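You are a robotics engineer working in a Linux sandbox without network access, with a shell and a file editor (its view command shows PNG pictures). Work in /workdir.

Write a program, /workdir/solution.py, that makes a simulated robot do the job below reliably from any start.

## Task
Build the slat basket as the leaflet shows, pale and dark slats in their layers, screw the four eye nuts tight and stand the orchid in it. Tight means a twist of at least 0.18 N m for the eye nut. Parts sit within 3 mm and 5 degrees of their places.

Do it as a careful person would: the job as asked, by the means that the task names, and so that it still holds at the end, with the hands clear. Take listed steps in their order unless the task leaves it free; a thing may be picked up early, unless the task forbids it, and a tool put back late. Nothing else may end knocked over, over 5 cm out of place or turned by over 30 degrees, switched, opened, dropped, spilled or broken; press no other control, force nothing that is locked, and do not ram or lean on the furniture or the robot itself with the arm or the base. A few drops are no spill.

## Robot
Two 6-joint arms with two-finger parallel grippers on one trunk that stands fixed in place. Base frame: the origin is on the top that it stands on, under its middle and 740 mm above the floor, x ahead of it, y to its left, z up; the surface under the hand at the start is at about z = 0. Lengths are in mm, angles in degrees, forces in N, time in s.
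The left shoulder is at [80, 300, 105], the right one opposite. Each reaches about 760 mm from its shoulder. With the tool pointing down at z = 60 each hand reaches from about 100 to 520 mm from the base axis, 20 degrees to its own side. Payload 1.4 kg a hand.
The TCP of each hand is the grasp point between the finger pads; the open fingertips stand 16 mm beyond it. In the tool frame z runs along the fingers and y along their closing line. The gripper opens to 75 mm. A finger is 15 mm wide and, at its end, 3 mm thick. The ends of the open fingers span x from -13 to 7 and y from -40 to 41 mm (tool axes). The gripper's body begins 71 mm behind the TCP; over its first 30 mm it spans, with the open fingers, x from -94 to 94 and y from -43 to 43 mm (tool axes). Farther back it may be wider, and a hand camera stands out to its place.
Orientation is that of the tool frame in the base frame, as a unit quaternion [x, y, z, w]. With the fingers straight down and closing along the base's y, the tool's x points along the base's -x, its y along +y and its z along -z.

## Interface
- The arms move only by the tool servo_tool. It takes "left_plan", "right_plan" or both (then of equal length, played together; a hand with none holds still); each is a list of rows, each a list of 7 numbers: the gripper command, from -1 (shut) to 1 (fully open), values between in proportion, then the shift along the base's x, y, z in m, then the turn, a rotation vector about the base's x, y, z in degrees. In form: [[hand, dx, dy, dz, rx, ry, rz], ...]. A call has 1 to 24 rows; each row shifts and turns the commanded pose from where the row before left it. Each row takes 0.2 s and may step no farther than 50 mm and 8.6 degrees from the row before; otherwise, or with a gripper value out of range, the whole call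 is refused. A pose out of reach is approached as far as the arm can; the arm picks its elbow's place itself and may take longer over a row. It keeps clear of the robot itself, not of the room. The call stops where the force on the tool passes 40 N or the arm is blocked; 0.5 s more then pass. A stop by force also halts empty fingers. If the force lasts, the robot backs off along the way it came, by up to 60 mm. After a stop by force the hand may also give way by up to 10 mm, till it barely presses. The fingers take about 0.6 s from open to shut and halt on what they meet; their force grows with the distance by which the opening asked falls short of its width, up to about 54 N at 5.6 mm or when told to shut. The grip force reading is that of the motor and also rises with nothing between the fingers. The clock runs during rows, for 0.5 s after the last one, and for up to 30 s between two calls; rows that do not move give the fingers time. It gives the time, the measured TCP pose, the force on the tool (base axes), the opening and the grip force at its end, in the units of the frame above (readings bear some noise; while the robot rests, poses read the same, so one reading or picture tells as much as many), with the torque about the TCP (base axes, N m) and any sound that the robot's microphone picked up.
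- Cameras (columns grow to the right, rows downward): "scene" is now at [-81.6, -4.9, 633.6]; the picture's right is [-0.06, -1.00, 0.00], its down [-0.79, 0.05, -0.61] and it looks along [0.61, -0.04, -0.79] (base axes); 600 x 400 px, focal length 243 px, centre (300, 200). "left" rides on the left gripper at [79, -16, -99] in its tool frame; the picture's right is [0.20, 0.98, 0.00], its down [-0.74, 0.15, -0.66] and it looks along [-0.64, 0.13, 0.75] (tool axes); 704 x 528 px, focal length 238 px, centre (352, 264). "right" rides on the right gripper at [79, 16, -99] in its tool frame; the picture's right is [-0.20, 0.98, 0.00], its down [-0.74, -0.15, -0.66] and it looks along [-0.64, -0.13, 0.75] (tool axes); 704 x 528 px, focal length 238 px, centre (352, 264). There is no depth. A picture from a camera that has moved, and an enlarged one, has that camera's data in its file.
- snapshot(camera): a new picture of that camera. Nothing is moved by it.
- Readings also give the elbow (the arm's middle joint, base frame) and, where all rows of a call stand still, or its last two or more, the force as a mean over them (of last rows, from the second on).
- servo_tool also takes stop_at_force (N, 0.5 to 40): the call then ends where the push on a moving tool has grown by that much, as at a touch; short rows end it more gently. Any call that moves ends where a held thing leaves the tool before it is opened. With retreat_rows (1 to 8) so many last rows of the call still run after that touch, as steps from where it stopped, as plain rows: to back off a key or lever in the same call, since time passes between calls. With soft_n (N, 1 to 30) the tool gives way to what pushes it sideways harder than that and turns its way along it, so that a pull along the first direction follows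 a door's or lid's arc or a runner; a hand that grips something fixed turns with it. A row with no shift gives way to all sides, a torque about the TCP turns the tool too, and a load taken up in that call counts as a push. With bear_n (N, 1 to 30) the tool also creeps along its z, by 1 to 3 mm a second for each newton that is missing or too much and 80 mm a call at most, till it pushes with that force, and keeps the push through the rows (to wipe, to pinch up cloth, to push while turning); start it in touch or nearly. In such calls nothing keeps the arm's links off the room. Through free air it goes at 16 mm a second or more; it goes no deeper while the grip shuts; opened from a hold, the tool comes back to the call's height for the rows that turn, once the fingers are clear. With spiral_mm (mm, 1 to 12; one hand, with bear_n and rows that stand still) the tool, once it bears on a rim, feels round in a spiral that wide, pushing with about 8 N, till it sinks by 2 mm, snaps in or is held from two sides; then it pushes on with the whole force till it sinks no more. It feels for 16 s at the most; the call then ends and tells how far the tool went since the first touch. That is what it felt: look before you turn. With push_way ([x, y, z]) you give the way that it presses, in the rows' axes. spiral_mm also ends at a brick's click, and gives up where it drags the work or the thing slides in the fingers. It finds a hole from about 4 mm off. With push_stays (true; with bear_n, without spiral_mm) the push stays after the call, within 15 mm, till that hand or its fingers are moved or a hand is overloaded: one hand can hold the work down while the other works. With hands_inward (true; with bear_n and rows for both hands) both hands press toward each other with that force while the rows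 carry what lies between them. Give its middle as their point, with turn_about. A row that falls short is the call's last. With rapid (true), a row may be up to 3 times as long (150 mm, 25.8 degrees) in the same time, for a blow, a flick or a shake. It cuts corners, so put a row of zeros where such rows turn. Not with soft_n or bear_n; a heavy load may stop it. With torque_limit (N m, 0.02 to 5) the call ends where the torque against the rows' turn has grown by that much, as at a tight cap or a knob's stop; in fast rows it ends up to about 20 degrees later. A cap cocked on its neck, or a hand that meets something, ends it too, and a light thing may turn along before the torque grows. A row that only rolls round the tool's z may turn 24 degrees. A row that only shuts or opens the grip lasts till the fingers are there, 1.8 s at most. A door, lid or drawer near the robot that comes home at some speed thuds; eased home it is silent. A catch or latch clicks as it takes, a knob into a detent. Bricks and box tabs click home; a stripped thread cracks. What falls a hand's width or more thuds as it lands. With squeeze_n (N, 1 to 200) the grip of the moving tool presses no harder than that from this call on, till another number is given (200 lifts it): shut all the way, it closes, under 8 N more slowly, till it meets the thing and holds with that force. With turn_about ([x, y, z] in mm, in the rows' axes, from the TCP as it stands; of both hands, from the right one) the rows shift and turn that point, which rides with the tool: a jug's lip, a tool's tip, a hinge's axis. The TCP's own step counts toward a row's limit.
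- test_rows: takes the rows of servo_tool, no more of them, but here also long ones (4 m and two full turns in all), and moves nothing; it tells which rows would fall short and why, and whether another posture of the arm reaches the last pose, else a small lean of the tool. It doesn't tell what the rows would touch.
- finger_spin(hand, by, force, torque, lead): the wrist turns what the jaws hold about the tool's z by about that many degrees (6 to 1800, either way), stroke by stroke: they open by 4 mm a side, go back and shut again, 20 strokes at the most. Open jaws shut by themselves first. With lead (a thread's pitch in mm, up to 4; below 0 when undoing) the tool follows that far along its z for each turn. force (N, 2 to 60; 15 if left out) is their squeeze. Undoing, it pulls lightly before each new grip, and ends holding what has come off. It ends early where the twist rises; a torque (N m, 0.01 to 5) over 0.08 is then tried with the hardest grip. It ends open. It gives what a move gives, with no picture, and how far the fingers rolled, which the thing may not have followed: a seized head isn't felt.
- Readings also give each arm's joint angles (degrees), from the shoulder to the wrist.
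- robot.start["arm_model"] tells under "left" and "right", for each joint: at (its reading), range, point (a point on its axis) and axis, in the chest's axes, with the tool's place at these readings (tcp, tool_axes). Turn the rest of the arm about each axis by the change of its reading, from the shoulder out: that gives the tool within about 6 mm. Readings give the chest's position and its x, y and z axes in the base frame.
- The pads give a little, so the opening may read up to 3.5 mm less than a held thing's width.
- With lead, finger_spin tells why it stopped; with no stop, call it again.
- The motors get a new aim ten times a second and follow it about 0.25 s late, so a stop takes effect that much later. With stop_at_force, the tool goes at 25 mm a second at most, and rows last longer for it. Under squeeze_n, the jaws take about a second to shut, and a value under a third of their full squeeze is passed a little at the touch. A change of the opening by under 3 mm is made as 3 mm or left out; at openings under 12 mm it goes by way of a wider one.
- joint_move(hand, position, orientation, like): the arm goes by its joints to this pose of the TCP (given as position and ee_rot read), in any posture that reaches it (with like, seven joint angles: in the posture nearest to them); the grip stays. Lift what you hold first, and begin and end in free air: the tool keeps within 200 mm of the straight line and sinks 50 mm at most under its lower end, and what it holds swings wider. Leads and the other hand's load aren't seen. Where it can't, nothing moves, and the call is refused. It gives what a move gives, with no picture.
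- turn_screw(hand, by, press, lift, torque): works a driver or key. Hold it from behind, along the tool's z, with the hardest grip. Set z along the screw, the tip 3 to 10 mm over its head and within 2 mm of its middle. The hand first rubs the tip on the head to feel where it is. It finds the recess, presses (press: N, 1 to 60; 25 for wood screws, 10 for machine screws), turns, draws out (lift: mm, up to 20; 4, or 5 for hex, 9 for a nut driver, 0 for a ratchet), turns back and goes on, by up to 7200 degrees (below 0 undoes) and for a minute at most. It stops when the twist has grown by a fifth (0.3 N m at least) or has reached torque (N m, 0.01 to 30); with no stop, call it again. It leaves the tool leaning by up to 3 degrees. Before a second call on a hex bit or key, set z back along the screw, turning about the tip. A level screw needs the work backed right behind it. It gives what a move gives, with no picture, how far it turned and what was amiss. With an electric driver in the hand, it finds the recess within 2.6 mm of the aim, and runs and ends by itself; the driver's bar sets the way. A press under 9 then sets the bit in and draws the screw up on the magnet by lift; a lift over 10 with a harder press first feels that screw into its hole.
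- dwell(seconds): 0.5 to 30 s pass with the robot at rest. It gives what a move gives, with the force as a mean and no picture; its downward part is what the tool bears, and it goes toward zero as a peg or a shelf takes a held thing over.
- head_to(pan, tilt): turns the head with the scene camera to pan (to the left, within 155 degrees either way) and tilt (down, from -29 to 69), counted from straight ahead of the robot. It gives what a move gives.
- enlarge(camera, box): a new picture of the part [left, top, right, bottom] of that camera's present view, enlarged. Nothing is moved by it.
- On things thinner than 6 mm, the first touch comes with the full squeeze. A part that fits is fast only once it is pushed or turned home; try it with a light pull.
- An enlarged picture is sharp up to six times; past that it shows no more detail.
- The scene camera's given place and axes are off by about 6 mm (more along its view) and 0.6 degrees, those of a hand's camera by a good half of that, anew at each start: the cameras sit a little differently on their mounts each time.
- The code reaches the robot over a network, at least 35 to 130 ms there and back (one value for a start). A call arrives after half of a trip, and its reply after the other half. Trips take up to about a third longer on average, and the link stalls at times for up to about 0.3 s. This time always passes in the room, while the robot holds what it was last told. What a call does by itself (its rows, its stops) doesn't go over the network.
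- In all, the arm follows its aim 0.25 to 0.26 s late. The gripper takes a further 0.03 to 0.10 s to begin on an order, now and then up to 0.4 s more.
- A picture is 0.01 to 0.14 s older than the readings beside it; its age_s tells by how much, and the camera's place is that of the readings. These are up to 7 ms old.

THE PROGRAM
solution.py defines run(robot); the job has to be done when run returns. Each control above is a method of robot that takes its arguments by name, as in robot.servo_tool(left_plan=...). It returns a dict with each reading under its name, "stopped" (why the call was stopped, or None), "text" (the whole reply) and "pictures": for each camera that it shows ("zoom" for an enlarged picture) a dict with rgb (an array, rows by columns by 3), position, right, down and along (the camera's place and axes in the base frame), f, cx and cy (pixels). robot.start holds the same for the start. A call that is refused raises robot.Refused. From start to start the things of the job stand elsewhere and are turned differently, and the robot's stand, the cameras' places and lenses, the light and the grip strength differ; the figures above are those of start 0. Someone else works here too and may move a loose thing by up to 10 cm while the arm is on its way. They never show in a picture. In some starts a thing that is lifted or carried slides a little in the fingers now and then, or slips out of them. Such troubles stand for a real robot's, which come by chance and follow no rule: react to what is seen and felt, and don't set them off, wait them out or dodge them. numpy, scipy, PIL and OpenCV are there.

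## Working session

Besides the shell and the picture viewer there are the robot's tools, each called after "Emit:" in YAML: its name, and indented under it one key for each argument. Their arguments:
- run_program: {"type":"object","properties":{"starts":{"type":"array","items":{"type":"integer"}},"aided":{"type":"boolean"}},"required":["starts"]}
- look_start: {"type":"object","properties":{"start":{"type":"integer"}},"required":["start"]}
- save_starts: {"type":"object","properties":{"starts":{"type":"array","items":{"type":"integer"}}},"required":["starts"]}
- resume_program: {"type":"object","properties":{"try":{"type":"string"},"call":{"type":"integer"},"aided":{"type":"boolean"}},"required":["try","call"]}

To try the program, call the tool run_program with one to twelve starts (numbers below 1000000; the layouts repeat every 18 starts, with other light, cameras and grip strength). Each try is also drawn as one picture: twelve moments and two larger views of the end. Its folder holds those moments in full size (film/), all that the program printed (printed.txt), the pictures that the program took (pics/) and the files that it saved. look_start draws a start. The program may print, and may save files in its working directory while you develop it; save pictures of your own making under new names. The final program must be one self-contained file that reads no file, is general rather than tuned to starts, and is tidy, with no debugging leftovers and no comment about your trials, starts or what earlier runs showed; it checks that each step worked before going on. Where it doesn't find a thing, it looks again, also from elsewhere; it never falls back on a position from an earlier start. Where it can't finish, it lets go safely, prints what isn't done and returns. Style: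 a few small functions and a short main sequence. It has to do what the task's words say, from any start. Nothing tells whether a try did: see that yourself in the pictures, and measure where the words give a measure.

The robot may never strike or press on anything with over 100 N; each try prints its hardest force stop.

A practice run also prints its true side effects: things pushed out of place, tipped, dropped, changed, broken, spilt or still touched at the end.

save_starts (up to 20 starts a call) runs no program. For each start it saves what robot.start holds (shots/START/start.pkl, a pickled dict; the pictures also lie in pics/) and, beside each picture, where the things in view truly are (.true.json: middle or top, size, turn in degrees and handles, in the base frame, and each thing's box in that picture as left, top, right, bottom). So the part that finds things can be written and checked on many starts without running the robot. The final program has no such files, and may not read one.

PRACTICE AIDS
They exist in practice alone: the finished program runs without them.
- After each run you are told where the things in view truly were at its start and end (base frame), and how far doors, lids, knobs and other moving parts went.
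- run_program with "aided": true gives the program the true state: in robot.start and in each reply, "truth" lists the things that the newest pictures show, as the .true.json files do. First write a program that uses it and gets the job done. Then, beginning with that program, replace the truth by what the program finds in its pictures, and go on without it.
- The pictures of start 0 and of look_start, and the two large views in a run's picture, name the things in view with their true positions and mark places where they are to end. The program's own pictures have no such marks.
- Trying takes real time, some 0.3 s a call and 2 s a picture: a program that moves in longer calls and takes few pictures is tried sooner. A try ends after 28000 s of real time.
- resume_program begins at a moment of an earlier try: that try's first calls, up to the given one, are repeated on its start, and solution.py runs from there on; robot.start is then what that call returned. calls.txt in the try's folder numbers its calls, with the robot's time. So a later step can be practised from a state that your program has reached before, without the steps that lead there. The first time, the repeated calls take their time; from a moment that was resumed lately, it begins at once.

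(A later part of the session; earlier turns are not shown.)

```bash
cd /workdir/dev; cat src/30_things.py src/40_arm.py
```

```text
# ---------------------------------------------------------------- the things of the job

SLAT = np.array([0, 0, 0, 80.1, 8.85, 7.0])
BOARD_TOP, ROD_PLACE, ROD_TOP, ROD_RADIUS, PITCH_OF_LAYERS = 7.8, 62.0, 128.8, 2.8, 14.0
FLOOR_TOP = BOARD_TOP + 2 * PITCH_OF_LAYERS
RODS = grid((-ROD_PLACE, ROD_PLACE), (-ROD_PLACE, ROD_PLACE), [ROD_TOP])
JIG_BOXES = np.array(
    [[0, 0, BOARD_TOP / 2, 108.1, 108.1, BOARD_TOP / 2, PALE]]
    + [[a * 79.7, b * 63.1, BOARD_TOP + 6, 7, 18.1, 6, PALE] for a in (-1, 1) for b in (-1, 1)]
    + [[a * 63.3, b * 88.2, BOARD_TOP + 6, 23.3, 7, 6, PALE] for a in (-1, 1) for b in (-1, 1)]
    + [[a * ROD_PLACE, 0, BOARD_TOP + 7, 8.8, 80.2, 7, DARK] for a in (-1, 1)]
    + [[0, b * 27, FLOOR_TOP - 7, 70.5, 6.6, 7, DARK] for b in (-1, 0, 1)])
THREADS = [(rod - [0, 0, 16], rod - [0, 0, 2], ROD_RADIUS) for rod in RODS]
RING, TUBE, COLLAR, COLLAR_TOP, NUT_FOOT = 11.0, 3.0, 9.0, -15.0, -25.0  # heights from the ring's middle
POT_FOOT, POT_WAIST, POT_RIM, POT_HEIGHT, ORCHID_HEIGHT = 21.0, 22.5, 26.0, 73.0, 146.0


def nut_distance(P):
    """How far points in an eye nut's frame lie outside of it."""
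    x, y, z = np.moveaxis(P, -1, 0)
    ring = np.hypot(np.hypot(x, z) - RING, y) - TUBE
    side = np.hypot(x, y) - COLLAR + np.maximum(z - COLLAR_TOP, 0)
    return np.minimum(ring, np.maximum(side, np.maximum(NUT_FOOT - z, z - COLLAR_TOP - 3.5)))


def nut_edges(view, X):
    """The outline of what looks grey of a nut; its underside mirrors the bench."""
    eye, out, side = inv(X)[:3, 3], circle(1, 0, 48)[:, [0, 2, 1]], circle(1, 0, 36)
    rims = np.concatenate([rounded(RING * out, np.cross(AXES[1], out), s * out, TUBE, eye) for s in (-1, 1)] + [
        cone_rims((0, 0, NUT_FOOT + 1), (0, 0, COLLAR_TOP - 1), (COLLAR, COLLAR), eye, 7)])
    beside = rims[:, 0] + 0.7 * rims[:, 2]
    sight = beside[:, None] + np.arange(-30, 31, 1.5)[:, None] * unit(beside - eye)[:, None]
    side = side[side @ unit(eye - [0, 0, NUT_FOOT]) > 0.25]
    foot = rounded(COLLAR * side + [0, 0, NUT_FOOT], np.cross(AXES[2], side), -AXES[2], 0, eye)
    return plain_outline(view, X, np.r_[rims[nut_distance(sight).min(1) > 0.3], foot], GREY)


def pot_edges(view, X):
    eye = inv(X)[:3, 3]
    return plain_outline(view, X, np.r_[cone_rims((0, 0, 2), (0, 0, 52), (POT_FOOT, POT_WAIST), eye, 16),
                                        end_rims(POT_FOOT, 0, -1, eye)], BLACK)


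class Kind:
    """A sort of loose thing: its tone, box and outline, its pose at rest, and how it is told from the table.

    inside and outside are points round it at rest; moves (along, across, yaw) are tried from each likely spot."""

    def __init__(self, name, tone, box, edges, rest, inside, outside, moves):
        self.name, self.tone, self.box, self.edges, self.rest = name, tone, np.array(box, float), edges, rest
        self.probes, self.moves = np.r_[inside, outside], moves
        self.skin = self.box[:3] + grid(*(np.linspace(-half, half, 2 + int(half / 4)) for half in self.box[3:]))
        self.votes = np.r_[np.full(len(inside), 1 / len(inside)), np.full(len(outside), -1 / len(outside))]


def slat_kind(name, tone):
    beside = np.r_[grid(range(-60, 61, 24), (-21, 21), [7]), grid((-96, -91, 91, 96), [0], [7])]
    return Kind(name, tone, SLAT, lambda view, X: outline(view, X, np.r_[SLAT, tone][None], step=2.5), shift(z=7),
                grid(np.linspace(-76, 76, 10), (-5, 5), [7]), beside,
                grid(range(-72, 73, 6), (-4, 0, 4), np.arange(0, 180, 3) * DEG))


SLATS = {PALE: slat_kind("pale slat", PALE), DARK: slat_kind("dark slat", DARK)}
NUT = Kind("eye nut", GREY, [0, 0, -5.5, 14, 9, 19.5], nut_edges, pose(ry(-102 * DEG) @ rz(90 * DEG), (0, 0, 5.3)),
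           np.r_[circle(RING, 6, 10), grid((15, 20), (-3, 3), [15])],
           np.r_[circle(2.5, 4, 4), circle(21, 4, 12)[2:-1], grid([34], (-6, 6), [9]), grid([24], (-19, 19), [9])],
           grid(range(-15, 16, 3), range(-6, 7, 3), np.arange(0, 360, 10) * DEG))
ORCHID = Kind("orchid", BLACK, [0, 0, ORCHID_HEIGHT / 2, 36, 36, ORCHID_HEIGHT / 2], pot_edges, pose(),
              np.concatenate([circle(17, z, 6) for z in (3, 15, 30, 45)]),
              np.concatenate([circle(r, z, 12) for r, z in ((28, 0), (36, 0), (33, 30))]),
              grid(range(-60, 61, 3), range(-60, 61, 3), [0]))

STOCK = {SLATS[PALE]: 8, SLATS[DARK]: 6, NUT: 4, ORCHID: 1}


class Thing:
    def __init__(self, kind, T, score=1.0):
        self.kind, self.pose, self.score, self.failures = kind, T, score, 0

    def covers(self, point, margin):
        return (np.abs(apply(inv(self.pose), point) - self.kind.box[:3]) < self.kind.box[3:] + margin).all()

    def clashes(self, other):
        line = np.linspace(-1, 1, 9)[:, None] * AXES[0] * (other.kind.box[3] - 5) + other.kind.box[:3]
        return any(self.covers(point, 3) for point in apply(other.pose, line))


def likely_spots(view, tone, centre, radius, cell=3.0):
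    """Places on the table where this tone stands out from its surroundings, the clearest first."""
    steps = np.arange(-radius, radius + 1, cell)
    P = np.dstack([*np.meshgrid(centre[0] + steps, centre[1] + steps), np.full((len(steps),) * 2, 7.0)])
    uv = view.spots(P)
    shown = view.shows(uv) & (np.linalg.norm(P - view.pose[:3, 3], axis=-1) < 2.4 * view.pose[2, 3])
    like = np.where(shown, view.tone(tone, uv), 0).astype(np.float32)
    peak = cv2.GaussianBlur(like, (0, 0), 7 / cell) - cv2.GaussianBlur(like, (0, 0), 35 / cell)
    tops = (peak > 0.25) & (peak == cv2.dilate(peak, np.ones((11, 11))))
    return P[tops][np.argsort(-peak[tops])]


def rough_pose(view, kind, spot):
    """The resting pose near this spot that agrees best with the picture's tones, and how well."""
    along, across, yaw = kind.moves.T[..., None]
    flat = spot[0] + 1j * spot[1] + np.exp(1j * yaw) * (kind.probes[:, 0] + along + 1j * (kind.probes[:, 1] + across))
    uv = view.spots(np.dstack([flat.real, flat.imag, np.broadcast_to(kind.probes[:, 2], flat.shape)]))
    scores = np.where(view.shows(uv), view.tone(kind.tone, uv), 0.4) @ kind.votes
    along, across, yaw = kind.moves[scores.argmax()]
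    return level(spot[0], spot[1], 0, yaw) @ shift(along, across) @ kind.rest, scores.max()


def resting(T, height=1.2):
    """The information, in a thing's own frame, that it rests on the table near the pose T."""
    axes = np.kron(np.eye(2), T[:3, :3])
    return axes.T @ spread([8, 8, height], [0.3, 0.3, 8]) @ axes


def on_the_bench(view, kind, T):
    """Whether the bench shows round a thing, as it does not round a drawing of it."""
    uv = view.spots(apply(T @ inv(kind.rest), kind.probes[kind.votes < 0] * [1.2, 1.2, 0]))
    return view.shows(uv) @ (view.tone(TABLE, uv) - 0.25) > 0


def sightings(view, kind, centre, radius):
    """The things of one kind that a view shows on the table round this centre."""
    found = []
    for spot in likely_spots(view, kind.tone, centre, radius)[:40]:
        if any(thing.covers(spot, 12) for thing in found):
            continue
        guess, score = rough_pose(view, kind, spot)
        if score > 0.45:
            reach = np.clip(4 * view.f / apart(view.pose, guess), 3, 16)
            fit = Fit(view, guess, kind.edges, resting(guess), (reach, reach, max(reach / 2, 2), 2))
            if fit.share > 0.5 and on_the_bench(view, kind, fit.pose):
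                found.append(Thing(kind, fit.pose, score * fit.share))
    return found


# ---------------------------------------------------------------- an arm

APEX = np.array([6.0, 1.5, TIP])  # the fingertip's corner that the hand's camera sees foremost
JOINTS, STAND, CAMERA = slice(0, 18), slice(18, 24), slice(24, 30)
USUAL_ERRORS = np.r_[np.zeros(6), 0, 0.08, 0.08, 0.55, 1.5, 0, 0, 0, 0, 0.15, 0, 0, np.zeros(12)]
ERROR_RANGES = np.r_[0.7, 1.2, 1.2, 4, 3, 4,  # the joints' offsets
                     0.01, 0.06, 0.1, 0.3, 0.6, 0.01,  # their sag for each N m
                     0.01, 0.1, 0.01, 0.2, 0.1, 0.05,  # their play toward the load
                     20, 6, 4, DEG, DEG, 1e-4,  # the foot's shift and lean
                     2.5, 2.5, 5, 0.35 * DEG, 0.35 * DEG, 0.35 * DEG]  # the camera's place on the hand
JOINT_PLAY = np.array([0.15, 0.06, 0.06, 0.08, 0.1, 0.1]) * DEG
RUN_UP = np.array([1.2, 0, 0, 0, 1.5, 1.5]) * DEG


class Arm:
    """One arm. Its motors' readings are off by errors that are learnt from pictures.

    Methods take and give true poses; aim is the pose, as the motors read it, that they were last sent to."""

    def __init__(self, robot, hand):
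        self.robot, self.hand, self.reply = robot, hand, robot.start
        self.picture = robot.start["pictures"][hand]
        self.tint, self.mount = table_hue(self.picture["rgb"]), inv(self.read()) @ given_pose(self.picture)
        self.expected, self.certainty = USUAL_ERRORS.copy(), np.diag(ERROR_RANGES ** -2.0)
        self.aim, self.opening, self.held, self.mask_margin = self.read(), OPEN, None, 7.0
        self.set_errors(USUAL_ERRORS)

    def set_errors(self, errors):
        self.errors, self.foot = errors, FOOT[self.hand] + errors[STAND][:3]
        self.stand = shift(*FOOT[self.hand]) @ nudge(errors[STAND]) @ shift(*-FOOT[self.hand])
        self.camera = self.mount @ nudge(errors[CAMERA])

    def value(self, name):
        return np.array(self.reply[f"{self.hand}_{name}"], float)

    def read(self):
        return pose(Rot.from_quat(self.value("ee_rot")).as_matrix(), self.value("position"))

    def error_terms(self, q):
        load = weight_torques(self.hand, q + DEG * self.errors[:6])
        return DEG * np.c_[np.eye(6), np.diag(load), np.diag(np.tanh(load / 0.05))]

    def true_joints(self, q):
        return q + self.error_terms(q) @ self.errors[JOINTS]

    def motor_joints(self, true):
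        q = true - DEG * self.errors[:6]
        for _ in range(2):
            q = q + true - self.true_joints(q)
        return q

    def chain(self, q):
        places, axes, T = chain(self.hand, q)
        return apply(self.stand, places), axes @ self.stand[:3, :3].T, self.stand @ T

    def fk(self, q):
        return self.stand @ fk(self.hand, q)

    def ik(self, T):
        return ik(self.hand, inv(self.stand) @ T)

    def joints(self):
        return self.true_joints(ik(self.hand, self.read()))

    def where(self):
        return self.fk(self.joints())

    def leeway(self, q):
        return min(leeway(q), leeway(q - DEG * self.errors[:6]))

    def lens(self, T, opening):
        """What the hand's camera would see from this tool pose."""
        lens = Lens(self.picture, T @ self.camera)
        for hull in hand_hulls(opening):
            lens.hide(apply(T, hull))
        return lens

    def zoom_box(self, T, points, margin):
        """The part of the picture that holds these points, with a margin in pixels."""
        h, w = self.picture["rgb"].shape[:2]
        uv = Lens(self.picture, T @ self.camera).spots(points).clip(0, [w, h])
        low, high = uv.min(0) - margin, uv.max(0) + margin
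        size = np.array([4, 3]) * int(np.clip(max((high - low) / [4, 3]), w / 24 + 1, w / 4))
        corner = np.clip((low + high - size) / 2, 0, [w, h] - size).astype(int)
        return [*corner.tolist(), *(corner + size).tolist()]

    def shoot(self, box=None):
        if box is None:
            return self.robot.snapshot(camera=self.hand)["pictures"][self.hand]
        return self.robot.enlarge(camera=self.hand, box=box)["pictures"]["zoom"]

    def look(self, points=None, margin=12):
        """A view from the hand's camera, enlarged to these points if any are given, with the hand left out."""
        T = self.where()
        view = View(self.shoot(None if points is None else self.zoom_box(T, points, margin)),
                    T @ self.camera, self.tint)
        for hull in hand_hulls(self.value("width")):
            view.hide(apply(T, hull), self.mask_margin)
        DEV.view(self, view)  #DBG
        return view

    def play(self, joints, **options):
        """Send the motors through these joint angles, one row each. Gives the reason of a stop, if any."""
        rows, grip = [], float(np.clip(2 * self.opening / OPEN - 1, -1, 1))
        for T in (fk(self.hand, q) for q in joints):
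            step = np.round(T[:3, 3] - self.aim[:3, 3], 1)
            turn = np.round(Rot.from_matrix(T[:3, :3] @ self.aim[:3, :3].T).as_rotvec(degrees=True), 2)
            self.aim = pose(Rot.from_rotvec(turn * DEG).as_matrix() @ self.aim[:3, :3], self.aim[:3, 3] + step)
            rows.append([grip, *(step / 1000).tolist(), *turn.tolist()])
        for first in range(0, len(rows), 24):
            self.reply = self.robot.servo_tool(**{self.hand + "_plan": rows[first:first + 24]}, **options)
            if self.reply["stopped"]:
                self.aim = self.read()
                say("stop", self.hand, self.reply["stopped"])  #DBG
                return self.reply["stopped"]
        return None

    def paced(self, waypoints, steps):
        """Motor joint angles along true waypoints, the tool going so many mm a row (and turning to match)."""
        joints = np.array([ik(self.hand, self.aim)] + [self.motor_joints(q) for q in waypoints])
        poses = [fk(self.hand, q) for q in joints]
        rows = [max(apart(A, B), 300 * turned(A, B), 150 * np.abs(a - b).max()) / step + 1e-6
                for A, B, a, b, step in zip(poses, poses[1:], joints, joints[1:], np.resize(steps, len(waypoints)))]
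        clock = np.r_[0, np.cumsum(rows)]
        ticks = np.linspace(0, clock[-1], int(clock[-1]) + 2)[1:]
        return list(np.array([np.interp(ticks, clock, column) for column in joints.T]).T)

    def follow(self, waypoints, steps, **options):
        joints = self.paced(waypoints, steps)
        stop = self.play(joints + joints[-1:], **options)
        if stop:
            raise Mishap(f"the {self.hand} arm was stopped: {stop}")

    def line_to(self, T):
        start = self.fk(self.true_joints(ik(self.hand, self.aim)))
        return [self.ik(between(start, T, share)) for share in np.linspace(0, 1, 9)[1:]]

    def straight(self, T, step=10.0, **options):
        self.follow(self.line_to(T), step, **options)

    def set_jaws(self, opening, **options):
        self.opening = opening
        self.play([ik(self.hand, self.aim)] * 3, **options)
        return float(self.value("width"))

    def arrive(self, T, within=0.4, tries=4):
        """Come down to T with each joint turning the same way every time, and make up for what friction holds back."""
        for _ in range(tries):
            self.follow([self.ik(shift(z=10) @ T) + RUN_UP, self.ik(shift(z=3) @ T), self.ik(T)], [8, 4, 2])
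            off, self.aim = twist(inv(T) @ self.where()), self.read()
            say("  arrive", T[:3, :3] @ off[:3], off[3:] / DEG)  #DBG
            if np.linalg.norm(off * [1, 1, 1, 30, 60, 60]) < within:
                break


# ---------------------------------------------------------------- calibration

def twists_of(places, axes, B):
    """The motions, in the frame B, of a unit turn about each of these axes, as columns."""
    places, axes = apply(inv(B), places), axes @ B[:3, :3]
    return np.c_[np.cross(places, axes), axes].T


def motions_of(T, B):
    """The motions, in the frame B, of unit shifts along and turns about the axes of T, as columns."""
    turns = twists_of(np.tile(T[:3, 3], (3, 1)), T[:3, :3].T, B)
    return np.c_[np.r_[turns[3:], np.zeros((3, 3))], turns]


def pose_doubt(arm, q, B):
    """The covariance, in the frame B, that the joints' play gives to what the hand's camera sees."""
    J = twists_of(*arm.chain(q)[:2], B) * JOINT_PLAY
    return J @ J.T + np.linalg.inv(spread(0.25, 0.04))


class Calibration:
    """Finds the arms' errors and the jig's pose that agree best with all sightings of the jig."""

    def __init__(self, arms):
        self.arms, self.sights, self.jig = arms, [], None

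    def add(self, arm, fit, rounds=2):
        if self.jig is None:
            self.jig = level(*fit.pose[:2, 3], 0, heading(fit.pose))
        doubt = np.linalg.inv(fit.gained + spread(30, 10)) + pose_doubt(arm, arm.joints(), fit.pose)
        self.sights.append((arm, ik(arm.hand, arm.read()), fit.seen, np.linalg.inv(doubt)))
        for _ in range(rounds):
            self.improve()

    def residual(self, arm, q, seen):
        """How far the jig should lie from where it was seen, and how that changes with the arm's errors."""
        places, axes, T = arm.chain(arm.true_joints(q))
        camera = T @ arm.camera
        J = np.c_[twists_of(places, axes, self.jig) @ arm.error_terms(q),
                  motions_of(shift(*arm.foot), self.jig), motions_of(camera, self.jig)]
        return twist(inv(camera @ seen) @ self.jig), -J

    def improve(self):
        own = {arm: slice(3 + 30 * k, 33 + 30 * k) for k, arm in enumerate(self.arms)}
        H, g = 1e-9 * np.eye(63), np.zeros(63)
        for arm in self.arms:
            H[own[arm], own[arm]], g[own[arm]] = arm.certainty, arm.certainty @ (arm.expected - arm.errors)
        for arm, q, seen, weight in self.sights:
            J = np.c_[np.eye(6)[:, [0, 1, 5]], np.zeros((6, 60))]
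            miss, J[:, own[arm]] = self.residual(arm, q, seen)
            weight = weight / np.sqrt(1 + miss @ weight @ miss / 30)
            H, g = H + J.T @ weight @ J, g - J.T @ weight @ miss
        step = np.linalg.solve(H, g)
        self.jig = self.jig @ level(step[0], step[1], 0, step[2])
        for arm in self.arms:
            arm.set_errors(arm.errors + step[own[arm]])


def fingertips(arm):
    return np.concatenate(both_fingers(APEX[None], arm.value("width")))


def apex_pixel(bright, expected, way):
    """The foremost point of the dark finger that points this way near the expected pixel."""
    uv = np.dstack(np.meshgrid(np.arange(bright.shape[1]), np.arange(bright.shape[0])))
    near, ahead = np.linalg.norm(uv - expected, axis=-1) < 0.13 * bright.shape[1], (uv - expected) @ way
    finger, behind = np.percentile(bright[near & (ahead < 0)], 4), np.median(bright[near])
    _, labels, stats, _ = cv2.connectedComponentsWithStats((near & (bright < 0.6 * finger + 0.4 * behind)).astype(np.uint8))
    dark = labels == 1 + stats[1:, cv2.CC_STAT_AREA].argmax()
    tip = uv[dark & (ahead > ahead[dark].max() - 2.5)].mean(0)
    return tip + way * (ahead[dark].max() - (tip - expected) @ way + 0.5)


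def learn_fingertips(arm, pictures):
    """Correct the camera's place on the hand by the fingertips, the one thing that is dark in all these pictures."""
    bright = cv2.GaussianBlur(np.sort([p["rgb"].max(-1) for p in pictures], axis=0)[-2].astype(np.float32), (0, 0), 1)
    tips = fingertips(arm)

    def spots(error, points=tips):
        return Lens(pictures[0], arm.mount @ nudge(error)).spots(points)

    error = arm.errors[CAMERA]
    ways = unit(spots(error) - spots(error, tips * [0, 1.1, 0]))
    found = np.array([apex_pixel(bright, spot, way) for spot, way in zip(spots(error), ways)])
    DEV.tips(arm, bright, found)  #DBG
    J = np.array([(spots(error + 1e-4 * e) - spots(error)).ravel() / 1e-4 for e in np.eye(6)]).T
    miss, noise = (found - spots(error)).ravel() + J @ error, 0.6 * pictures[0]["f"] / 800
    weight = np.linalg.inv(noise ** 2 * np.eye(4) + 0.3 ** 2 * J[:, :3] @ J[:, :3].T)
    certainty = arm.certainty[CAMERA, CAMERA] + J.T @ weight @ J
    estimate = np.linalg.solve(certainty, J.T @ weight @ miss)
    if (miss - J @ estimate) @ weight @ miss < 40:
        arm.expected[CAMERA], arm.certainty[CAMERA, CAMERA], arm.mask_margin = estimate, certainty, 1.5
    say("tips", arm.hand, error[:3], estimate[:3], (miss - J @ estimate) @ weight @ miss)  #DBG
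```

```bash
cd /workdir/dev; cat src/50_site.py src/60_survey.py
```

```text
# ---------------------------------------------------------------- the bench and what is on it

CELL, MAP_CORNER, MAP_SIZE = 4.0, np.array([-160.0, -1000.0]), (270, 500)
MAP = np.dstack([*np.meshgrid(*(c + CELL * np.arange(n) for c, n in zip(MAP_CORNER, MAP_SIZE)), indexing="ij"),
                 np.zeros(MAP_SIZE)])
WALL_WAYS = circle(1, 0, 120)[np.r_[-37:-22, -7:8], :2]  # the walls stand behind the bench and to its right
LEAFLET_LEAN = 0.4
PARKED = np.array([0, -15, 94, 81, 90, 0]) * DEG
HEAD_POST = (shift(-80, 0, 300), np.array([0, 0, 300.0]), 55.0)


def solid(T, box, radius=0.0):
    """An obstacle: a box in the frame T, with its corners rounded."""
    return T @ shift(*box[:3]), np.maximum(np.array(box[3:6]) - radius, 0), radius


def distances(solids, P):
    """The distance from each point to the nearest of the solids."""
    frames, halves, radii = (np.array(column) for column in zip(*solids))
    out = np.abs((P - frames[:, None, :3, 3]) @ frames[:, :3, :3]) - halves[:, None]
    return (np.linalg.norm(np.maximum(out, 0), axis=-1) + np.minimum(out.max(-1), 0) - radii[:, None]).min(0)


def large_parts(mask, least, width):
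    """The mask without what is narrower than so many cells, and without its parts under this area (mm^2)."""
    disc = cv2.getStructuringElement(cv2.MORPH_ELLIPSE, (width, width))
    _, labels, stats, _ = cv2.connectedComponentsWithStats(cv2.morphologyEx(mask.astype(np.uint8), cv2.MORPH_OPEN, disc))
    return (labels > 0) & (stats[labels, cv2.CC_STAT_AREA] * CELL ** 2 > least)


def signed_distance(mask):
    outside, inside = (cv2.distanceTransform(m.astype(np.uint8), cv2.DIST_L2, 5) for m in (~mask, mask))
    return CELL * (np.minimum(outside, 250) - inside - 0.5)


class Site:
    """The arms, the jig with what is built in it, the loose things and the fixed obstacles."""

    def __init__(self, robot):
        self.arms = [Arm(robot, hand) for hand in SIDE]
        self.calibration = Calibration(self.arms)
        self.things, self.built = [], []
        self.seen, self.bare = np.zeros((2, *MAP_SIZE))
        self.bench, self.room = np.zeros(MAP_SIZE, bool), np.full((2, *MAP_SIZE), 999.0, np.float32)
        self.feet = np.any([(np.abs(MAP - foot)[..., :2] < [85, 130]).all(-1) for foot in FOOT.values()], 0)
        self.walls = np.full(len(WALL_WAYS), 9999.0)
        self.dice = np.random.default_rng(0)

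    @property
    def jig(self):
        return self.calibration.jig

    @property
    def builder(self):
        """The arm that is nearer to the jig."""
        return min(self.arms, key=lambda arm: np.linalg.norm(arm.foot - self.jig[:3, 3]))

    def other(self, arm):
        return self.arms[arm is self.arms[0]]

    def unused(self, kind):
        return STOCK[kind] - sum(used is kind for used, _ in self.built)

    def jig_boxes(self):
        """The jig, the basket's base and the slats laid so far, in the jig's frame."""
        laid = [np.r_[T[:3, 3], np.abs(T[:3, :3]) @ SLAT[3:], kind.tone] for kind, T in self.built if kind.tone in SLATS]
        return np.vstack([JIG_BOXES, *laid])

    def jig_edges(self, view, X):
        return outline(view, X, self.jig_boxes(), THREADS)

    def jig_solids(self):
        rods = [solid(self.jig, [x, y, z / 2, 3, 3, z / 2], 3) for x, y, z in RODS]
        others = [solid(self.jig @ T, kind.box) for kind, T in self.built if kind.tone not in SLATS]
        return [solid(self.jig, box) for box in self.jig_boxes()] + rods + others

    def arm_balls(self, arm, q=None):
        places, _, T = arm.chain(arm.joints() if q is None else q)
        hand = balls(apply(T, [[-35, 0, -90], [-20, 0, -25], [60, 0, -100], [-44, 0, -150]]), 68)
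        return np.r_[link_balls(places), hand, balls([arm.foot - [0, 0, 55]], 75)]

    def obstacles(self, arm, but=None, parked=False):
        """All that an arm has to keep clear of, with the other arm as it stands or as it will be parked."""
        other, out = self.other(arm), [HEAD_POST, solid(shift(*arm.foot), [-20, 0, -95, 0, 0, 0], 55)]
        out += [(shift(*b[:3]), np.zeros(3), b[3]) for b in self.arm_balls(other, PARKED if parked else None)]
        out += [solid(t.pose, t.kind.box, 30 * (t.kind is ORCHID)) for t in self.things if t is not but]
        return out + (self.jig_solids() if self.jig is not None else [])

    def on_bench(self, P):
        return pixels(np.uint8(self.bench), (P[:, :2] - MAP_CORNER)[None, :, ::-1] / CELL).all()

    def room_at(self, P):
        """The distance from points to the walls, to the leaflet (which leans back) and to other tall things."""
        gaps = [(self.walls - P[:, :2] @ WALL_WAYS.T).min(1)]
        for room, lean in zip(self.room, (LEAFLET_LEAN, 0)):
            gaps.append(pixels(room, (P[:, :2] - P[:, 2:] * [lean, 0] - MAP_CORNER)[None, :, ::-1] / CELL)[0])
        return np.min(gaps, 0)

    def clearance(self, arm, q, opening, solids, load=None):
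        """The least distance from the arm at these joint angles, with a load (kind, pose in hand), to anything."""
        places, _, T = arm.chain(q)
        hand, links = hand_balls(arm.hand, opening), link_balls(places)[3:]
        own = np.r_[np.c_[apply(T, hand[:, :3]), hand[:, 3]], links]
        over_table = 4 * (own[:, 2] - own[:, 3]).min()
        if load:
            own = np.r_[own, balls(apply(T @ load[1], load[0].skin), 0)]
        middle = apply(T, [-20, 0, -50])
        near = [s for s in solids if np.linalg.norm(s[0][:3, 3] - middle) < 190 + np.linalg.norm(s[1]) + s[2]]
        to_solids = min((distances(near or solids[:1], own[:, :3]) - own[:, 3]).min(),
                        (distances(solids, links[:, :3]) - links[:, 3]).min())
        return min(over_table, to_solids, (self.room_at(own[:, :3]) - own[:, 3]).min())

    def hide_robot(self, view, arm):
        for ball in self.arm_balls(self.other(arm)):
            if apply(inv(view.pose), ball[:3])[2] > 70:
                view.hide(corners(np.r_[ball[:3], np.full(3, 0.8 * ball[3])]))
        for each in self.arms:
            view.hide(corners(np.r_[each.foot[:2], 0, 55, 118, 4]))

    def hide_jig(self, view):
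        for T, half, radius in self.jig_solids():
            view.hide(apply(T, corners(np.r_[0, 0, 0, half + radius])), 2)

    def chart(self, lens, bare):
        """Note where a picture shows the bench bare, and with that how far off the walls are at the least."""
        uv = lens.spots(MAP)
        shown = lens.shows(uv) & (np.linalg.norm(MAP - lens.pose[:3, 3], axis=-1) < 2.8 * lens.pose[2, 3])
        self.seen += shown
        self.bare += shown & (pixels(bare, uv) > 0)
        self.bench = large_parts(self.bare > 0.3 * self.seen, 9000, 5)
        self.walls = (MAP[self.bench | self.feet][:, :2] @ WALL_WAYS.T).max(0)

    def chart_tall_things(self):
        """What hides the bench from nearly all sides is tall, and the largest such thing is the leaflet."""
        hull = cv2.convexHull(np.argwhere(self.bench)[:, ::-1].astype(np.int32))
        self.bench = (cv2.fillConvexPoly(np.zeros(MAP_SIZE, np.uint8), hull, 1) > 0) & ~self.feet
        tall = large_parts(self.bench & (MAP[..., 0] > 150) & (self.bare < 0.3 * self.seen), 900, 7)
        leaflet = large_parts(tall, 30000, 1)
        self.room = np.array([signed_distance(leaflet), signed_distance(tall & ~leaflet)])


# ---------------------------------------------------------------- getting about

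def posture(arm, azimuth, lift, tilt):
    """Joint angles that hold the hand as high as it goes with this lean of the upper arm and tilt of the tool."""
    return DEG * np.array([-SIDE[arm.hand] * azimuth, lift, 99 - tilt - lift, 81, 90, 0])


def azimuth_of(arm, point):
    return np.arctan2(*(point - arm.foot)[1::-1]) / DEG


def check_route(site, arm, stations, solids, ends):
    """Close waypoints along the stations and their clearances, or None where the way gets too tight."""
    legs = [np.linspace(a, b, int(np.abs((b - a) * [450, 450, 450, 280, 220, 130]).max() / 14) + 2)[1:]
            for a, b in zip(stations, stations[1:])]
    waypoints, gaps = np.concatenate(legs), {}
    for k in site.dice.permutation(len(waypoints)):
        gaps[k] = site.clearance(arm, waypoints[k], arm.value("width"), solids, arm.held)
        T = arm.fk(waypoints[k])
        if gaps[k] < min(22, *(gap - 1.5 + 0.12 * apart(T, end) for gap, end in ends)):
            return None
    return waypoints, np.array([gaps[k] for k in range(len(waypoints))])


def detours(site, arm, start, goal):
    """Lists of stations from start to goal, roughly the shortest first."""
    def raised(q, share):
        return q + share * np.r_[0, (posture(arm, 0, -10, 22) - q)[1:4], 0, 0]

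    yield [start, goal]
    for a, b in sorted(grid(*2 * [(0, 0.15, 0.3, 0.6, 1)]).tolist(), key=sum)[1:]:
        yield [start, raised(start, a), raised(goal, b), goal]
    for _ in range(150):
        a, b = (raised(q, site.dice.uniform(0, 0.4)) + site.dice.normal(0, 7 * DEG, 6) for q in (start, goal))
        if min(arm.leeway(a), arm.leeway(b)) > 1:
            yield [start, a, raised(a, 0.8), raised(b, 0.8), b, goal]


def travel(site, arm, goal):
    """Take the arm to these joint angles, clear of everything and the slower the nearer things are."""
    start, solids = arm.joints(), site.obstacles(arm)
    ends = [(site.clearance(arm, q, arm.value("width"), solids, arm.held), arm.fk(q)) for q in (start, goal)]
    for stations in detours(site, arm, start, goal):
        route = check_route(site, arm, stations, solids, ends)
        if route:
            gaps = np.pad(route[1], 3, "edge")
            return arm.follow(route[0], np.clip([0.6 * gaps[k:k + 7].min() for k in range(len(route[0]))], 6, 36))
    raise Mishap(f"no clear way was found for the {arm.hand} arm")


def park(site, arm):
    if np.abs(arm.joints() - PARKED).max() > 4 * DEG:
        travel(site, arm, PARKED)


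# ---------------------------------------------------------------- looking round

JIG_HULL = np.r_[corners(JIG_BOXES[0]), RODS]


def rise(site, arm):
    """Leave the start pose upward and back, before anything is known of the bench."""
    azimuth = azimuth_of(arm, arm.chain(arm.joints())[0][4])
    arm.straight(shift(z=20) @ arm.where())
    for goal in (posture(arm, azimuth, 10, 22), posture(arm, azimuth, -15, 20), PARKED):
        arm.follow(np.linspace(arm.joints(), goal, 8)[1:], 25)


def board_guesses(view):
    """Poses of the jig from the large wooden patches of a view, allowing for a camera that is some degrees off."""
    uv = view.spots(MAP)
    shown = view.shows(uv) & (np.linalg.norm(MAP - view.pose[:3, 3], axis=-1) < 2.8 * view.pose[2, 3])
    wood = cv2.blur((shown * (view.tone(PALE, uv) + view.tone(DARK, uv))).astype(np.float32), (5, 5)) > 0.6
    patches = cv2.morphologyEx(wood.astype(np.uint8), cv2.MORPH_OPEN, cv2.getStructuringElement(cv2.MORPH_ELLIPSE, (19, 19)))
    for contour in cv2.findContours(patches, cv2.RETR_EXTERNAL, cv2.CHAIN_APPROX_SIMPLE)[0]:
        middle, size, angle = cv2.minAreaRect(MAP[contour[:, 0, 1], contour[:, 0, 0], :2].astype(np.float32))
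        if 140 < min(size) and max(size) < 360:
            for quarter, turn, far in grid((0, 90), (-6, 0, 6), (0.9, 1, 1.1)):
                X = inv(view.pose) @ level(*middle, 0, ((angle + quarter + 90) % 180 - 90 + turn) * DEG)
                yield view.pose @ pose(X[:3, :3], far * X[:3, 3])


def find_jig(site, arm):
    """Look round till the jig shows, and take the arm's first bearing from it."""
    for azimuth, lift, tilt in ((25, -5, 22), (50, 5, 26), (5, -5, 22), (35, 12, 32), (65, 5, 26), (25, -15, 14)):
        travel(site, arm, posture(arm, -SIDE[arm.hand] * azimuth, lift, tilt))
        view = arm.look()
        site.hide_robot(view, arm)
        guesses = [slide(view, guess, site.jig_edges, 14) for guess in board_guesses(view)]
        if not guesses:
            continue
        fit = best_fit(view, guesses, site.jig_edges, spread(20, 6), (8, 8, 5, 4, 2))
        say("find_jig", arm.hand, azimuth, fit.share, fit.count, fit.pose[:3, 3])  #DBG
        if fit.share > 0.5:
            if site.jig is not None and np.cos(heading(fit.pose) - heading(site.jig)) < 0:
                fit.pose = fit.pose @ level(0, 0, 0, np.pi)
            view = arm.look(apply(fit.pose, JIG_HULL))
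            fit = Fit(view, fit.pose, site.jig_edges, spread(10, 4), (6, 4, 3, 2))
            if fit.share > 0.55:
                return site.calibration.add(arm, fit, rounds=5)
    raise Mishap(f"the {arm.hand} hand's camera did not find the jig")


def calibration_postures(site, arm, count):
    """Postures that differ widely, stay near the shoulder and well above the bench, and show the jig."""
    solids, options = site.obstacles(arm), []
    marks = apply(site.jig, grid(*2 * [(-100, -50, 0, 50, 100)], [10]))
    for _ in range(1500):
        swing, r, z, yaw, tilt, lean = site.dice.uniform([-8, 200, 190, -80, 5, -25], [75, 370, 300, 80, 45, 25])
        T = level(*arm.foot[:2], 0, -SIDE[arm.hand] * swing * DEG) @ pose(pointing(yaw, tilt, lean), (r, 0, z))
        q = arm.ik(T)
        if len(options) < 90 and arm.leeway(q) > 3 and q[1] > -18 * DEG:
            lens = arm.lens(T, OPEN)
            if lens.shows(lens.spots(marks), 25).mean() > 0.7 and site.clearance(arm, q, OPEN, solids) > 45:
                options.append(q)
    chosen = [arm.joints()]
    for _ in range(count if options else 0):
        chosen.append(max(options, key=lambda q: min(np.linalg.norm((q - c) * [2.5, 2, 2, 2, 1.5, 1]) for c in chosen)))
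    return chosen[1:]


def calibrate(site, arm):
    """Learn the arm's errors from views of the jig, and its camera's place from the fingertips."""
    box, tip_pictures, good = arm.zoom_box(pose(), fingertips(arm), 36), [], 0
    for q in calibration_postures(site, arm, 11):
        travel(site, arm, q)
        tip_pictures.append(arm.shoot(box))
        view = arm.look(apply(site.jig, JIG_HULL), 35 if good < 5 else 12)
        guess = slide(view, site.jig, site.jig_edges, 40 if good < 5 else 16)
        fit = Fit(view, guess, site.jig_edges, spread(10, 4), (12, 10, 8, 5, 3, 2))
        say("  cal", arm.hand, round(fit.share, 2), fit.count, twist(inv(site.jig) @ fit.pose) / [1, 1, 1, DEG, DEG, DEG])  #DBG
        if fit.share > 0.55:
            site.calibration.add(arm, fit, rounds=3)
            good += 1
    if good < 4:
        raise Mishap(f"the {arm.hand} hand's camera saw too little of the jig")
    learn_fingertips(arm, tip_pictures)
    for _ in range(3):
        site.calibration.improve()


def sweep(site, arm, stagger):
    """Views of the bench from near and from high postures, swinging only as far as it is known to be clear."""
    h, w = arm.picture["rgb"].shape[:2]
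    far_part = np.array([[0.24 * w, 0.06 * h], [0.76 * w, 0.58 * h]])
    outward = SIDE[arm.hand] * np.array([0, 25, 50, 75, 100, -25, -50, -72]) + stagger
    park(site, site.other(arm))
    for k, azimuth in enumerate(outward):
        for lift, tilt, part in ((-15, 13, None), (8, 30, far_part))[k % 2 * (k < 5):]:
            q = posture(arm, azimuth, lift, tilt)
            if k == 0 or site.clearance(arm, q, OPEN, site.obstacles(arm)) > 20:
                travel(site, arm, q)
                view = arm.look(None if part is None else arm.lens(arm.where(), OPEN).ground(part, 0), 0)
                site.hide_robot(view, arm)
                site.hide_jig(view)
                yield view


def merged(things):
    """The things without those that clash with one that was seen better."""
    kept = []
    for thing in sorted(things, key=lambda t: -t.score):
        if not any(other.clashes(thing) or thing.clashes(other) for other in kept):
            kept.append(thing)
    return kept


def take_stock(site, views):
    """List the loose things that these views show, and chart the bench."""
    found, charts = [], []
    for view in views:
        found += [thing for kind in STOCK if site.unused(kind) for thing in sightings(view, kind, view.pose[:2, 3], 700)]
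        charts.append((view.lens(), np.uint8(cv2.blur(view.like[..., TABLE], (4, 4)) > 0.8)))
        site.chart(*charts[-1])
        DEV.keep("survey", [view])  #DBG
    found = merged([t for t in found if (site.walls - WALL_WAYS @ t.pose[:2, 3]).min() > 0])
    site.things = [t for kind in STOCK for t in [t for t in found if t.kind is kind][:site.unused(kind)]]
    site.seen[:] = site.bare[:] = 0
    for lens, bare in charts:
        for thing in site.things:
            lens.hide(apply(thing.pose, corners(thing.kind.box)), 8)
        site.chart(lens, bare)
    site.chart_tall_things()


def survey(site, stagger=0):
    """Look over the whole bench with both hands."""
    take_stock(site, (view for arm in site.arms for view in sweep(site, arm, stagger)))
```

```bash
cd /workdir/dev; cat src/70_handling.py src/80_basket.py; cat go.py mk.py; cat devlib.py; cat m1.py
```

```text
# ---------------------------------------------------------------- grips and where to use them

FLIP = level(0, 0, 0, np.pi)


class Grip:
    """A way to hold a thing: the tool's pose in the thing's frame, the jaws' openings and what speaks against it.

    With a lean, the tool comes rolled a little about the thing, which squares up as the jaws shut."""

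    def __init__(self, tool, opening, width, cost, lean=0.0):
        self.tool, self.opening, self.width, self.cost = tool, opening, width, cost
        self.coming = shift(z=abs(lean) * DEG * opening / 2) @ pose(rx(lean * DEG)) @ tool


def pinching(point, yaw, tilt):
    """The tool's pose with the fingertips' lowest edge at this point."""
    R = pointing(yaw, tilt)
    return pose(R, point - R @ [FINGER[0, 2 if tilt > 0 else 1], 0, TIP])


def slat_grips():
    for along, tilt, lean, (height, opening, cost) in itertools.product(
            (0, -20, 20, -40, 40, -58, 58, -72, 76), (0, 8, 14, 20, 26, 32, 40), (0, -7, 7, -14, 14),
            ((-3.5, 36, 0), (-3.5, 28, 0.7), (2.5, 28, 3.5))):
        cost += (along / 40) ** 2 + abs(tilt - 20) / 15 + abs(lean) / 4
        yield Grip(pinching((along, 0, height), 0, tilt), opening, 17.2, cost, lean)


GRIPS = {kind: sorted(grips, key=lambda grip: grip.cost)
         for kind, grips in ((SLATS[PALE], slat_grips()), (SLATS[DARK], slat_grips()))}


def strain(slack, ample, least):
    """A cost that grows as a margin shrinks from ample to the least that will do."""
    return np.inf if slack < least else 3 * max((ample - slack) / (ample - least), 0) ** 2


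class Spot:
    """Where a thing lies or is to go. The hand comes in from rise above; the thing may be let go drop above it."""

    def __init__(self, T, thing=None, rise=40.0, slant=0.6, drop=0, cost=0.0):
        self.pose, self.thing, self.rise, self.slant, self.drop, self.cost = T, thing, rise, slant, drop, cost
        self.known, self.solids = {}, {}

    def ways(self, site, arm, grip):
        for turn in (pose(), FLIP):
            T = self.pose @ turn @ (grip.coming if self.thing else grip.tool)
            top = shift(*self.rise * unit(AXES[2] - self.slant * T[:3, 2])) @ T
            cost = self.cost + strain(min(arm.leeway(arm.ik(T)), arm.leeway(arm.ik(top))), 14, 2)
            for drop in range(0, self.drop + 1, 5) if cost < np.inf else ():
                if arm not in self.solids:
                    self.solids[arm] = site.obstacles(arm, self.thing, parked=True)
                gap = site.clearance(arm, arm.ik(shift(z=drop) @ T), grip.opening, self.solids[arm])
                yield cost + drop / 10 + strain(gap, 8, 1.5), turn, top, shift(z=drop) @ T

    def way(self, site, arm, grip):
        """The best way in with this grip: its cost, the thing's turn, and the tool's poses at its top and its end."""
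        if (arm, grip) not in self.known:
            self.known[arm, grip] = min(self.ways(site, arm, grip), key=lambda way: way[0], default=(np.inf,))
        return self.known[arm, grip]


class Move:
    def __init__(self, arm, grip, source, target, cost):
        self.arm, self.grip, self.source, self.target, self.cost = arm, grip, source, target, cost


def best_move(site, kind, sources, targets, limit):
    """The cheapest way under this limit to take a thing from one of the sources to one of the targets, if any."""
    best = None
    for grip, arm, source, target in itertools.product(GRIPS[kind], site.arms, sources, targets):
        cost = grip.cost
        if cost >= limit:
            break
        for spot in (source, target) if len(sources) < len(targets) else (target, source):
            if cost + spot.cost < limit and np.linalg.norm(spot.pose[:2, 3] - arm.foot[:2]) < 720:
                cost += spot.way(site, arm, grip)[0]
            else:
                cost = np.inf
        if cost < limit:
            best, limit = Move(arm, grip, source, target, cost), cost - 0.3
    return best


def free_spots(site, kind, rest, but, yaws):
    """Clear places on the bench for a thing in this pose of rest, those first that the builder reaches best."""
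    arm, solids, spots = site.builder, site.obstacles(site.builder, but, parked=True), []
    for azimuth, radius, yaw in grid(range(-90, 91, 8), range(220, 441, 30), yaws):
        T = level(*arm.foot[:2], 0, azimuth * DEG) @ level(radius, 0, 0, yaw * DEG) @ rest
        skin = apply(T, kind.skin[::3])
        gap = min(distances(solids, skin).min(), site.room_at(skin).min() - 40)
        if gap > 14 and skin[:, 0].min() > 70 and site.on_bench(skin):
            spots.append(Spot(T, cost=abs(radius - 320) / 100 + abs(yaw) / 60 + strain(gap, 35, 14) / 2))
    return sorted(spots, key=lambda spot: spot.cost)


def plan(site, kind, targets):
    """The next move that brings a thing of this kind to a target, or else to a spot from where that can be done."""
    things = sorted((t for t in site.things if t.kind is kind), key=lambda t: apart(t.pose, shift(*site.builder.foot)))
    sources = [Spot(t.pose, t, cost=k / 10 + 1.5 * t.failures) for k, t in enumerate(things)]
    ideal = best_move(site, kind, [Anywhere()], targets, 14)
    if not sources or not ideal:
        raise Mishap(f"no {kind.name} was found" if ideal else f"the {kind.name}'s place is out of reach")
    direct = best_move(site, kind, sources, targets, ideal.cost + 2.5)
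    if direct:
        return direct
    spots = free_spots(site, kind, kind.rest, None, (0, -30, 30, -60, 60))
    for _ in range(12):
        relay = best_move(site, kind, sources, spots, 14)
        if not relay:
            break
        onward = Spot(relay.target.pose, Thing(kind, relay.target.pose))
        if best_move(site, kind, [onward], targets, ideal.cost + 2.2):
            return relay
        spots = [spot for spot in spots if spot is not relay.target]
    move = best_move(site, kind, sources, targets, 16) or relay
    if not move:
        raise Mishap(f"no {kind.name} can be gripped")
    return move


class Anywhere(Spot):
    def __init__(self):
        super().__init__(shift(300))

    def way(self, site, arm, grip):
        return (0.0,)


# ---------------------------------------------------------------- picking up and putting down

def refresh(site, view, centre):
    """Bring the list of loose things up to date from a close view of the bench round this centre."""
    found = [thing for kind in STOCK if site.unused(kind) for thing in sightings(view, kind, centre, 170)]
    for old in site.things:
        uv = view.spots(apply(old.pose @ inv(old.kind.rest), old.kind.probes[old.kind.votes > 0]))
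        same = [t for t in found if t.kind is old.kind and apart(t.pose, old.pose) < 22]
        for thing in same:
            thing.failures, thing.score = old.failures, max(thing.score, old.score)
        if not same and np.mean(view.shows(uv) * (view.tone(TABLE, uv) > 0.6)) < 0.6:
            found.append(old)
    found = merged(found)
    site.things = [t for kind in STOCK for t in [t for t in found if t.kind is kind][:site.unused(kind)]]


def confirm(site, move):
    """Look at the thing from just above. Tells whether the move still holds, and sets it to what was seen."""
    arm, old = move.arm, move.source.thing
    park(site, site.other(arm))
    if arm.opening < OPEN:
        arm.set_jaws(OPEN)
    travel(site, arm, arm.ik(move.source.way(site, arm, move.grip)[2]))
    view = arm.look()
    site.hide_jig(view)
    refresh(site, view, old.pose[:2, 3])
    for thing in site.things:
        if thing is not old and thing.kind is old.kind and apart(thing.pose, old.pose) < 22:
            fit = Fit(view, thing.pose, thing.kind.edges, resting(thing.pose, height=3.0), (6, 4, 3, 2))
            move.source = Spot(fit.pose, thing)
            way = move.source.way(site, arm, move.grip)
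            say(" confirm", round(fit.share, 2), fit.pose[:3, 3] - old.pose[:3, 3], fit.pose[2, 3], way[0])  #DBG
            return way[0] < np.inf and apart(way[2], arm.where()) < 25 and turned(way[2], arm.where()) < 25 * DEG
    old.failures += 1
    return False


def measure_held(arm, prior):
    """Find how the held thing sits in the hand."""
    kind, seat = arm.held
    T = arm.where()
    fit = Fit(arm.look(apply(T @ seat, corners(kind.box)), 25), T @ seat, kind.edges, prior, (16, 12, 8, 5, 3))
    say(" held", round(fit.share, 2), fit.count, twist(inv(T @ seat) @ fit.pose) / [1, 1, 1, DEG, DEG, DEG])  #DBG
    if fit.share > 0.4:
        arm.held = kind, inv(T) @ fit.pose


def pick_up(site, move):
    arm, grip, thing = move.arm, move.grip, move.source.thing
    _, turn, top, T = move.source.way(site, arm, grip)
    arm.set_jaws(grip.opening)
    arm.arrive(between(top, T, 0.55), within=1.2, tries=2)
    arm.straight(T, 4.0)
    off = arm.where()[:3, 3] - T[:3, 3]
    width = arm.set_jaws(0.0) if np.linalg.norm(off) < 4 else 0.0
    say(" pick", arm.hand, off, width)  #DBG
    if abs(width - grip.width) > 2.5:
        thing.failures += 1
        arm.set_jaws(grip.opening)
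        arm.straight(top, 6.0)
        raise Mishap(f"the {thing.kind.name} was not gripped")
    site.things.remove(thing)
    arm.held = thing.kind, inv(grip.tool)
    arm.follow([arm.ik(shift(z=8) @ T), arm.ik(top)], [3, 7])
    measure_held(arm, spread([4, 0.5, 2.5], [1, 2, 1]))


def put_down(site, move):
    arm, (kind, seat) = move.arm, move.arm.held
    _, turn, top, _ = move.target.way(site, arm, move.grip)
    T = move.target.pose @ turn @ inv(seat)
    travel(site, arm, arm.ik(top))
    arm.arrive(between(top, T, 0.6), within=1.5, tries=2)
    arm.straight(T, 3.0)
    arm.held = None
    arm.set_jaws(move.grip.opening)
    site.things.append(Thing(kind, move.target.pose))
    arm.straight(top, 7.0)


def fetch(site, kind, targets):
    """Get a thing of this kind into a hand, in a grip that suits one of the targets; gives that move."""
    for _ in range(12):
        move = plan(site, kind, targets)
        say("move", kind.name, move.arm.hand, move.cost, move.source.pose[:2, 3], move.target.pose[:3, 3], twist(move.grip.tool)[[0, 2]], 180 - turned(pose(), move.grip.tool) / DEG)  #DBG
        if confirm(site, move):
            pick_up(site, move)
            if move.target in targets:
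                return move
            put_down(site, move)
    raise Mishap(f"no {kind.name} could be fetched")


# ---------------------------------------------------------------- the slats

LAYERS = (PALE, PALE, DARK, DARK, PALE, PALE, DARK)


def slat_places():
    """The slats' kinds and poses in the jig's frame, from the bottom up."""
    for layer, tone in enumerate(LAYERS):
        for side in (1, -1):
            yield SLATS[tone], level(0, 0, FLOOR_TOP + PITCH_OF_LAYERS * (layer - 0.5), -layer % 2 * np.pi / 2) @ shift(y=-side * ROD_PLACE)


def slat_spot(site, place):
    return Spot(site.jig @ place, rise=ROD_TOP + SLAT[5] + 14 - place[2, 3], slant=0, drop=30)
"""go.py STATE CALL < body : dev build that resumes from a saved state"""
import sys,glob,textwrap,mk,os
st=glob.glob(sys.argv[1]);assert len(st)==1,st;st=os.path.abspath(st[0]);n=int(sys.argv[2]) if len(sys.argv)>2 else int(st.split('_')[-1][:-4])
s=mk.source()+open(mk.here+'/devlib.py').read()+f'''
def run(robot):
    robot = DEV.wrap(robot); DEV.n = {n}; site = DEV.load(robot, {st!r}); L, R = site.arms
    try:
{textwrap.indent(sys.stdin.read(),8*' ')}
    except Exception:
        say(traceback.format_exc()); print(traceback.format_exc()[-400:])
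'''
compile(s,'solution.py','exec');open('/workdir/solution.py','w').write(s);print('resume at',n)
"""mk.py [main.py | --final | --lib]: build solution.py"""
import sys,glob,re,os
here=os.path.dirname(os.path.abspath(__file__))
def source(with_main=True):
    return ''.join(open(f).read() for f in sorted(glob.glob(here+'/src/*.py')) if with_main or 'main' not in f)
def lib(): return source(False)+open(here+'/devlib.py').read()
if __name__=='__main__':
    a=sys.argv[1] if len(sys.argv)>1 else ''
    if a=='--final': s=''.join(l for l in source().splitlines(True) if not l.rstrip().endswith('#DBG'))
    else: s=source()+open(here+'/devlib.py').read()+(open(a).read() if a else '')
    compile(s,'solution.py','exec');open('/workdir/solution.py','w').write(s);print(len(s.splitlines()),'lines')


import pickle, time as _time, os, traceback
np.set_printoptions(precision=2, suppress=True, linewidth=200)
class Dev:
    """development recorder"""
    n = 0; pics = 0; t = 0.0; f = None
    def wrap(self, robot):
        self._r = robot; self.start = robot.start; self.Refused = robot.Refused
        self.f = open('log.pkl', 'wb'); self.put('start', {}, robot.start); self.out = open('say.txt', 'w'); self.t0 = _time.time()
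        return self
    def put(self, name, kw, r):
        d = {k: v for k, v in r.items() if k != 'pictures'}
        d['pictures'] = {c: {k: v for k, v in p.items() if k != 'rgb'} for c, p in r.get('pictures', {}).items()}
        self.t = r.get('time', self.t)
        if self.f: pickle.dump((self.n, name, kw, d), self.f); self.f.flush()
    def view(self, arm, view):
        view.n = self.n
        self.put('note:view', dict(hand=arm.hand, pose=view.pose, tool=arm.where(), tint=arm.tint, width=float(arm.value('width')), margin=arm.mask_margin), {})
    def note(self, name, **kw): self.put('note:' + name, kw, {})
    def tips(self, arm, bright, found):
        im = np.repeat(np.clip(bright, 0, 255)[..., None], 3, 2).astype(np.uint8)
        for p in found: cv2.circle(im, tuple(np.round(p).astype(int).tolist()), 2, (0, 0, 255), -1)
        cv2.imwrite(f'tips_{arm.hand}.jpg', im)
    def keep(self, name, views): self.note(name, ns=[v.n for v in views], hidden=[np.packbits(v.hidden) for v in views])
    def save(self, site, tag):
        def thing(t): return (t.kind.name, t.pose, t.score, t.failures)
        d = {k: v for k, v in site.__dict__.items() if k not in ('arms', 'calibration', 'things', 'built', 'dice')}
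        d['things'] = [thing(t) for t in site.things]; d['built'] = [(k.name, T) for k, T in site.built]
        d['arms'] = [{k: (v if k != 'held' or v is None else (v[0].name, v[1])) for k, v in a.__dict__.items() if k != 'robot'} for a in site.arms]
        for a in d['arms']: a['reply'] = {k: v for k, v in a['reply'].items() if k != 'pictures'}; a['picture'] = dict(a['picture'], rgb=a['picture']['rgb'].shape)
        d['jig'] = site.jig; d['sights'] = [(a.hand, *r) for a, *r in site.calibration.sights]
        import gzip; pickle.dump(d, gzip.open(f'state_{tag}_{self.n}.pkl', 'wb', 1)); say('saved', tag, self.n)
    def load(self, robot, path):
        import gzip; d = pickle.load(gzip.open(path, 'rb')); kinds = {k.name: k for k in (*SLATS.values(), NUT, ORCHID)}
        site = Site.__new__(Site); site.arms = []
        for a in d.pop('arms'):
            arm = Arm.__new__(Arm); arm.__dict__.update(a); arm.robot = robot; arm.picture['rgb'] = np.zeros(arm.picture['rgb'], np.uint8); site.arms.append(arm)
            if arm.held: arm.held = (kinds[arm.held[0]], arm.held[1])
        by = {a.hand: a for a in site.arms}
        site.calibration = Calibration(site.arms); site.calibration.jig = d.pop('jig'); site.calibration.sights = [(by[h], *r) for h, *r in d.pop('sights')]
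        site.things = []
        for k, T, s, f in d.pop('things'): site.things.append(Thing(kinds[k], T, s)); site.things[-1].failures = f
        site.built = [(kinds[k], T) for k, T in d.pop('built')]; site.dice = np.random.default_rng(1); site.__dict__.update(d)
        return site
    def __getattr__(self, name):
        if name.startswith('_') or name == 'out': raise AttributeError(name)
        fn = getattr(self._r, name)
        def call(**kw):
            self.n += 1
            r = fn(**kw); self.put(name, kw, r); return r
        return call
DEV = Dev()
def say(*a):
    s = ' '.join(str(round(float(x), 2)) if isinstance(x, (float, np.floating)) else str(x) for x in a)
    if hasattr(DEV, 'out'): print(f'[{DEV.n} {DEV.t:.0f}s {_time.time() - DEV.t0:.0f}r]', s, file=DEV.out, flush=True)
    else: print(s)
def run(robot):
    robot = DEV.wrap(robot); site = Site(robot)
    try:
        for arm in site.arms: rise(site, arm)
        for arm in site.arms:
            park(site, site.other(arm)); find_jig(site, arm); calibrate(site, arm)
        for arm in site.arms: say(arm.hand, arm.errors)
        say(site.jig[:2, 3], heading(site.jig) / DEG)
        survey(site)
        for arm in site.arms: park(site, arm)
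        DEV.save(site, 'survey')
        print([sum(t.kind is k for t in site.things) for k in (*SLATS.values(), NUT, ORCHID)])
    except Exception:
        say(traceback.format_exc()); print(traceback.format_exc()[-300:])
```

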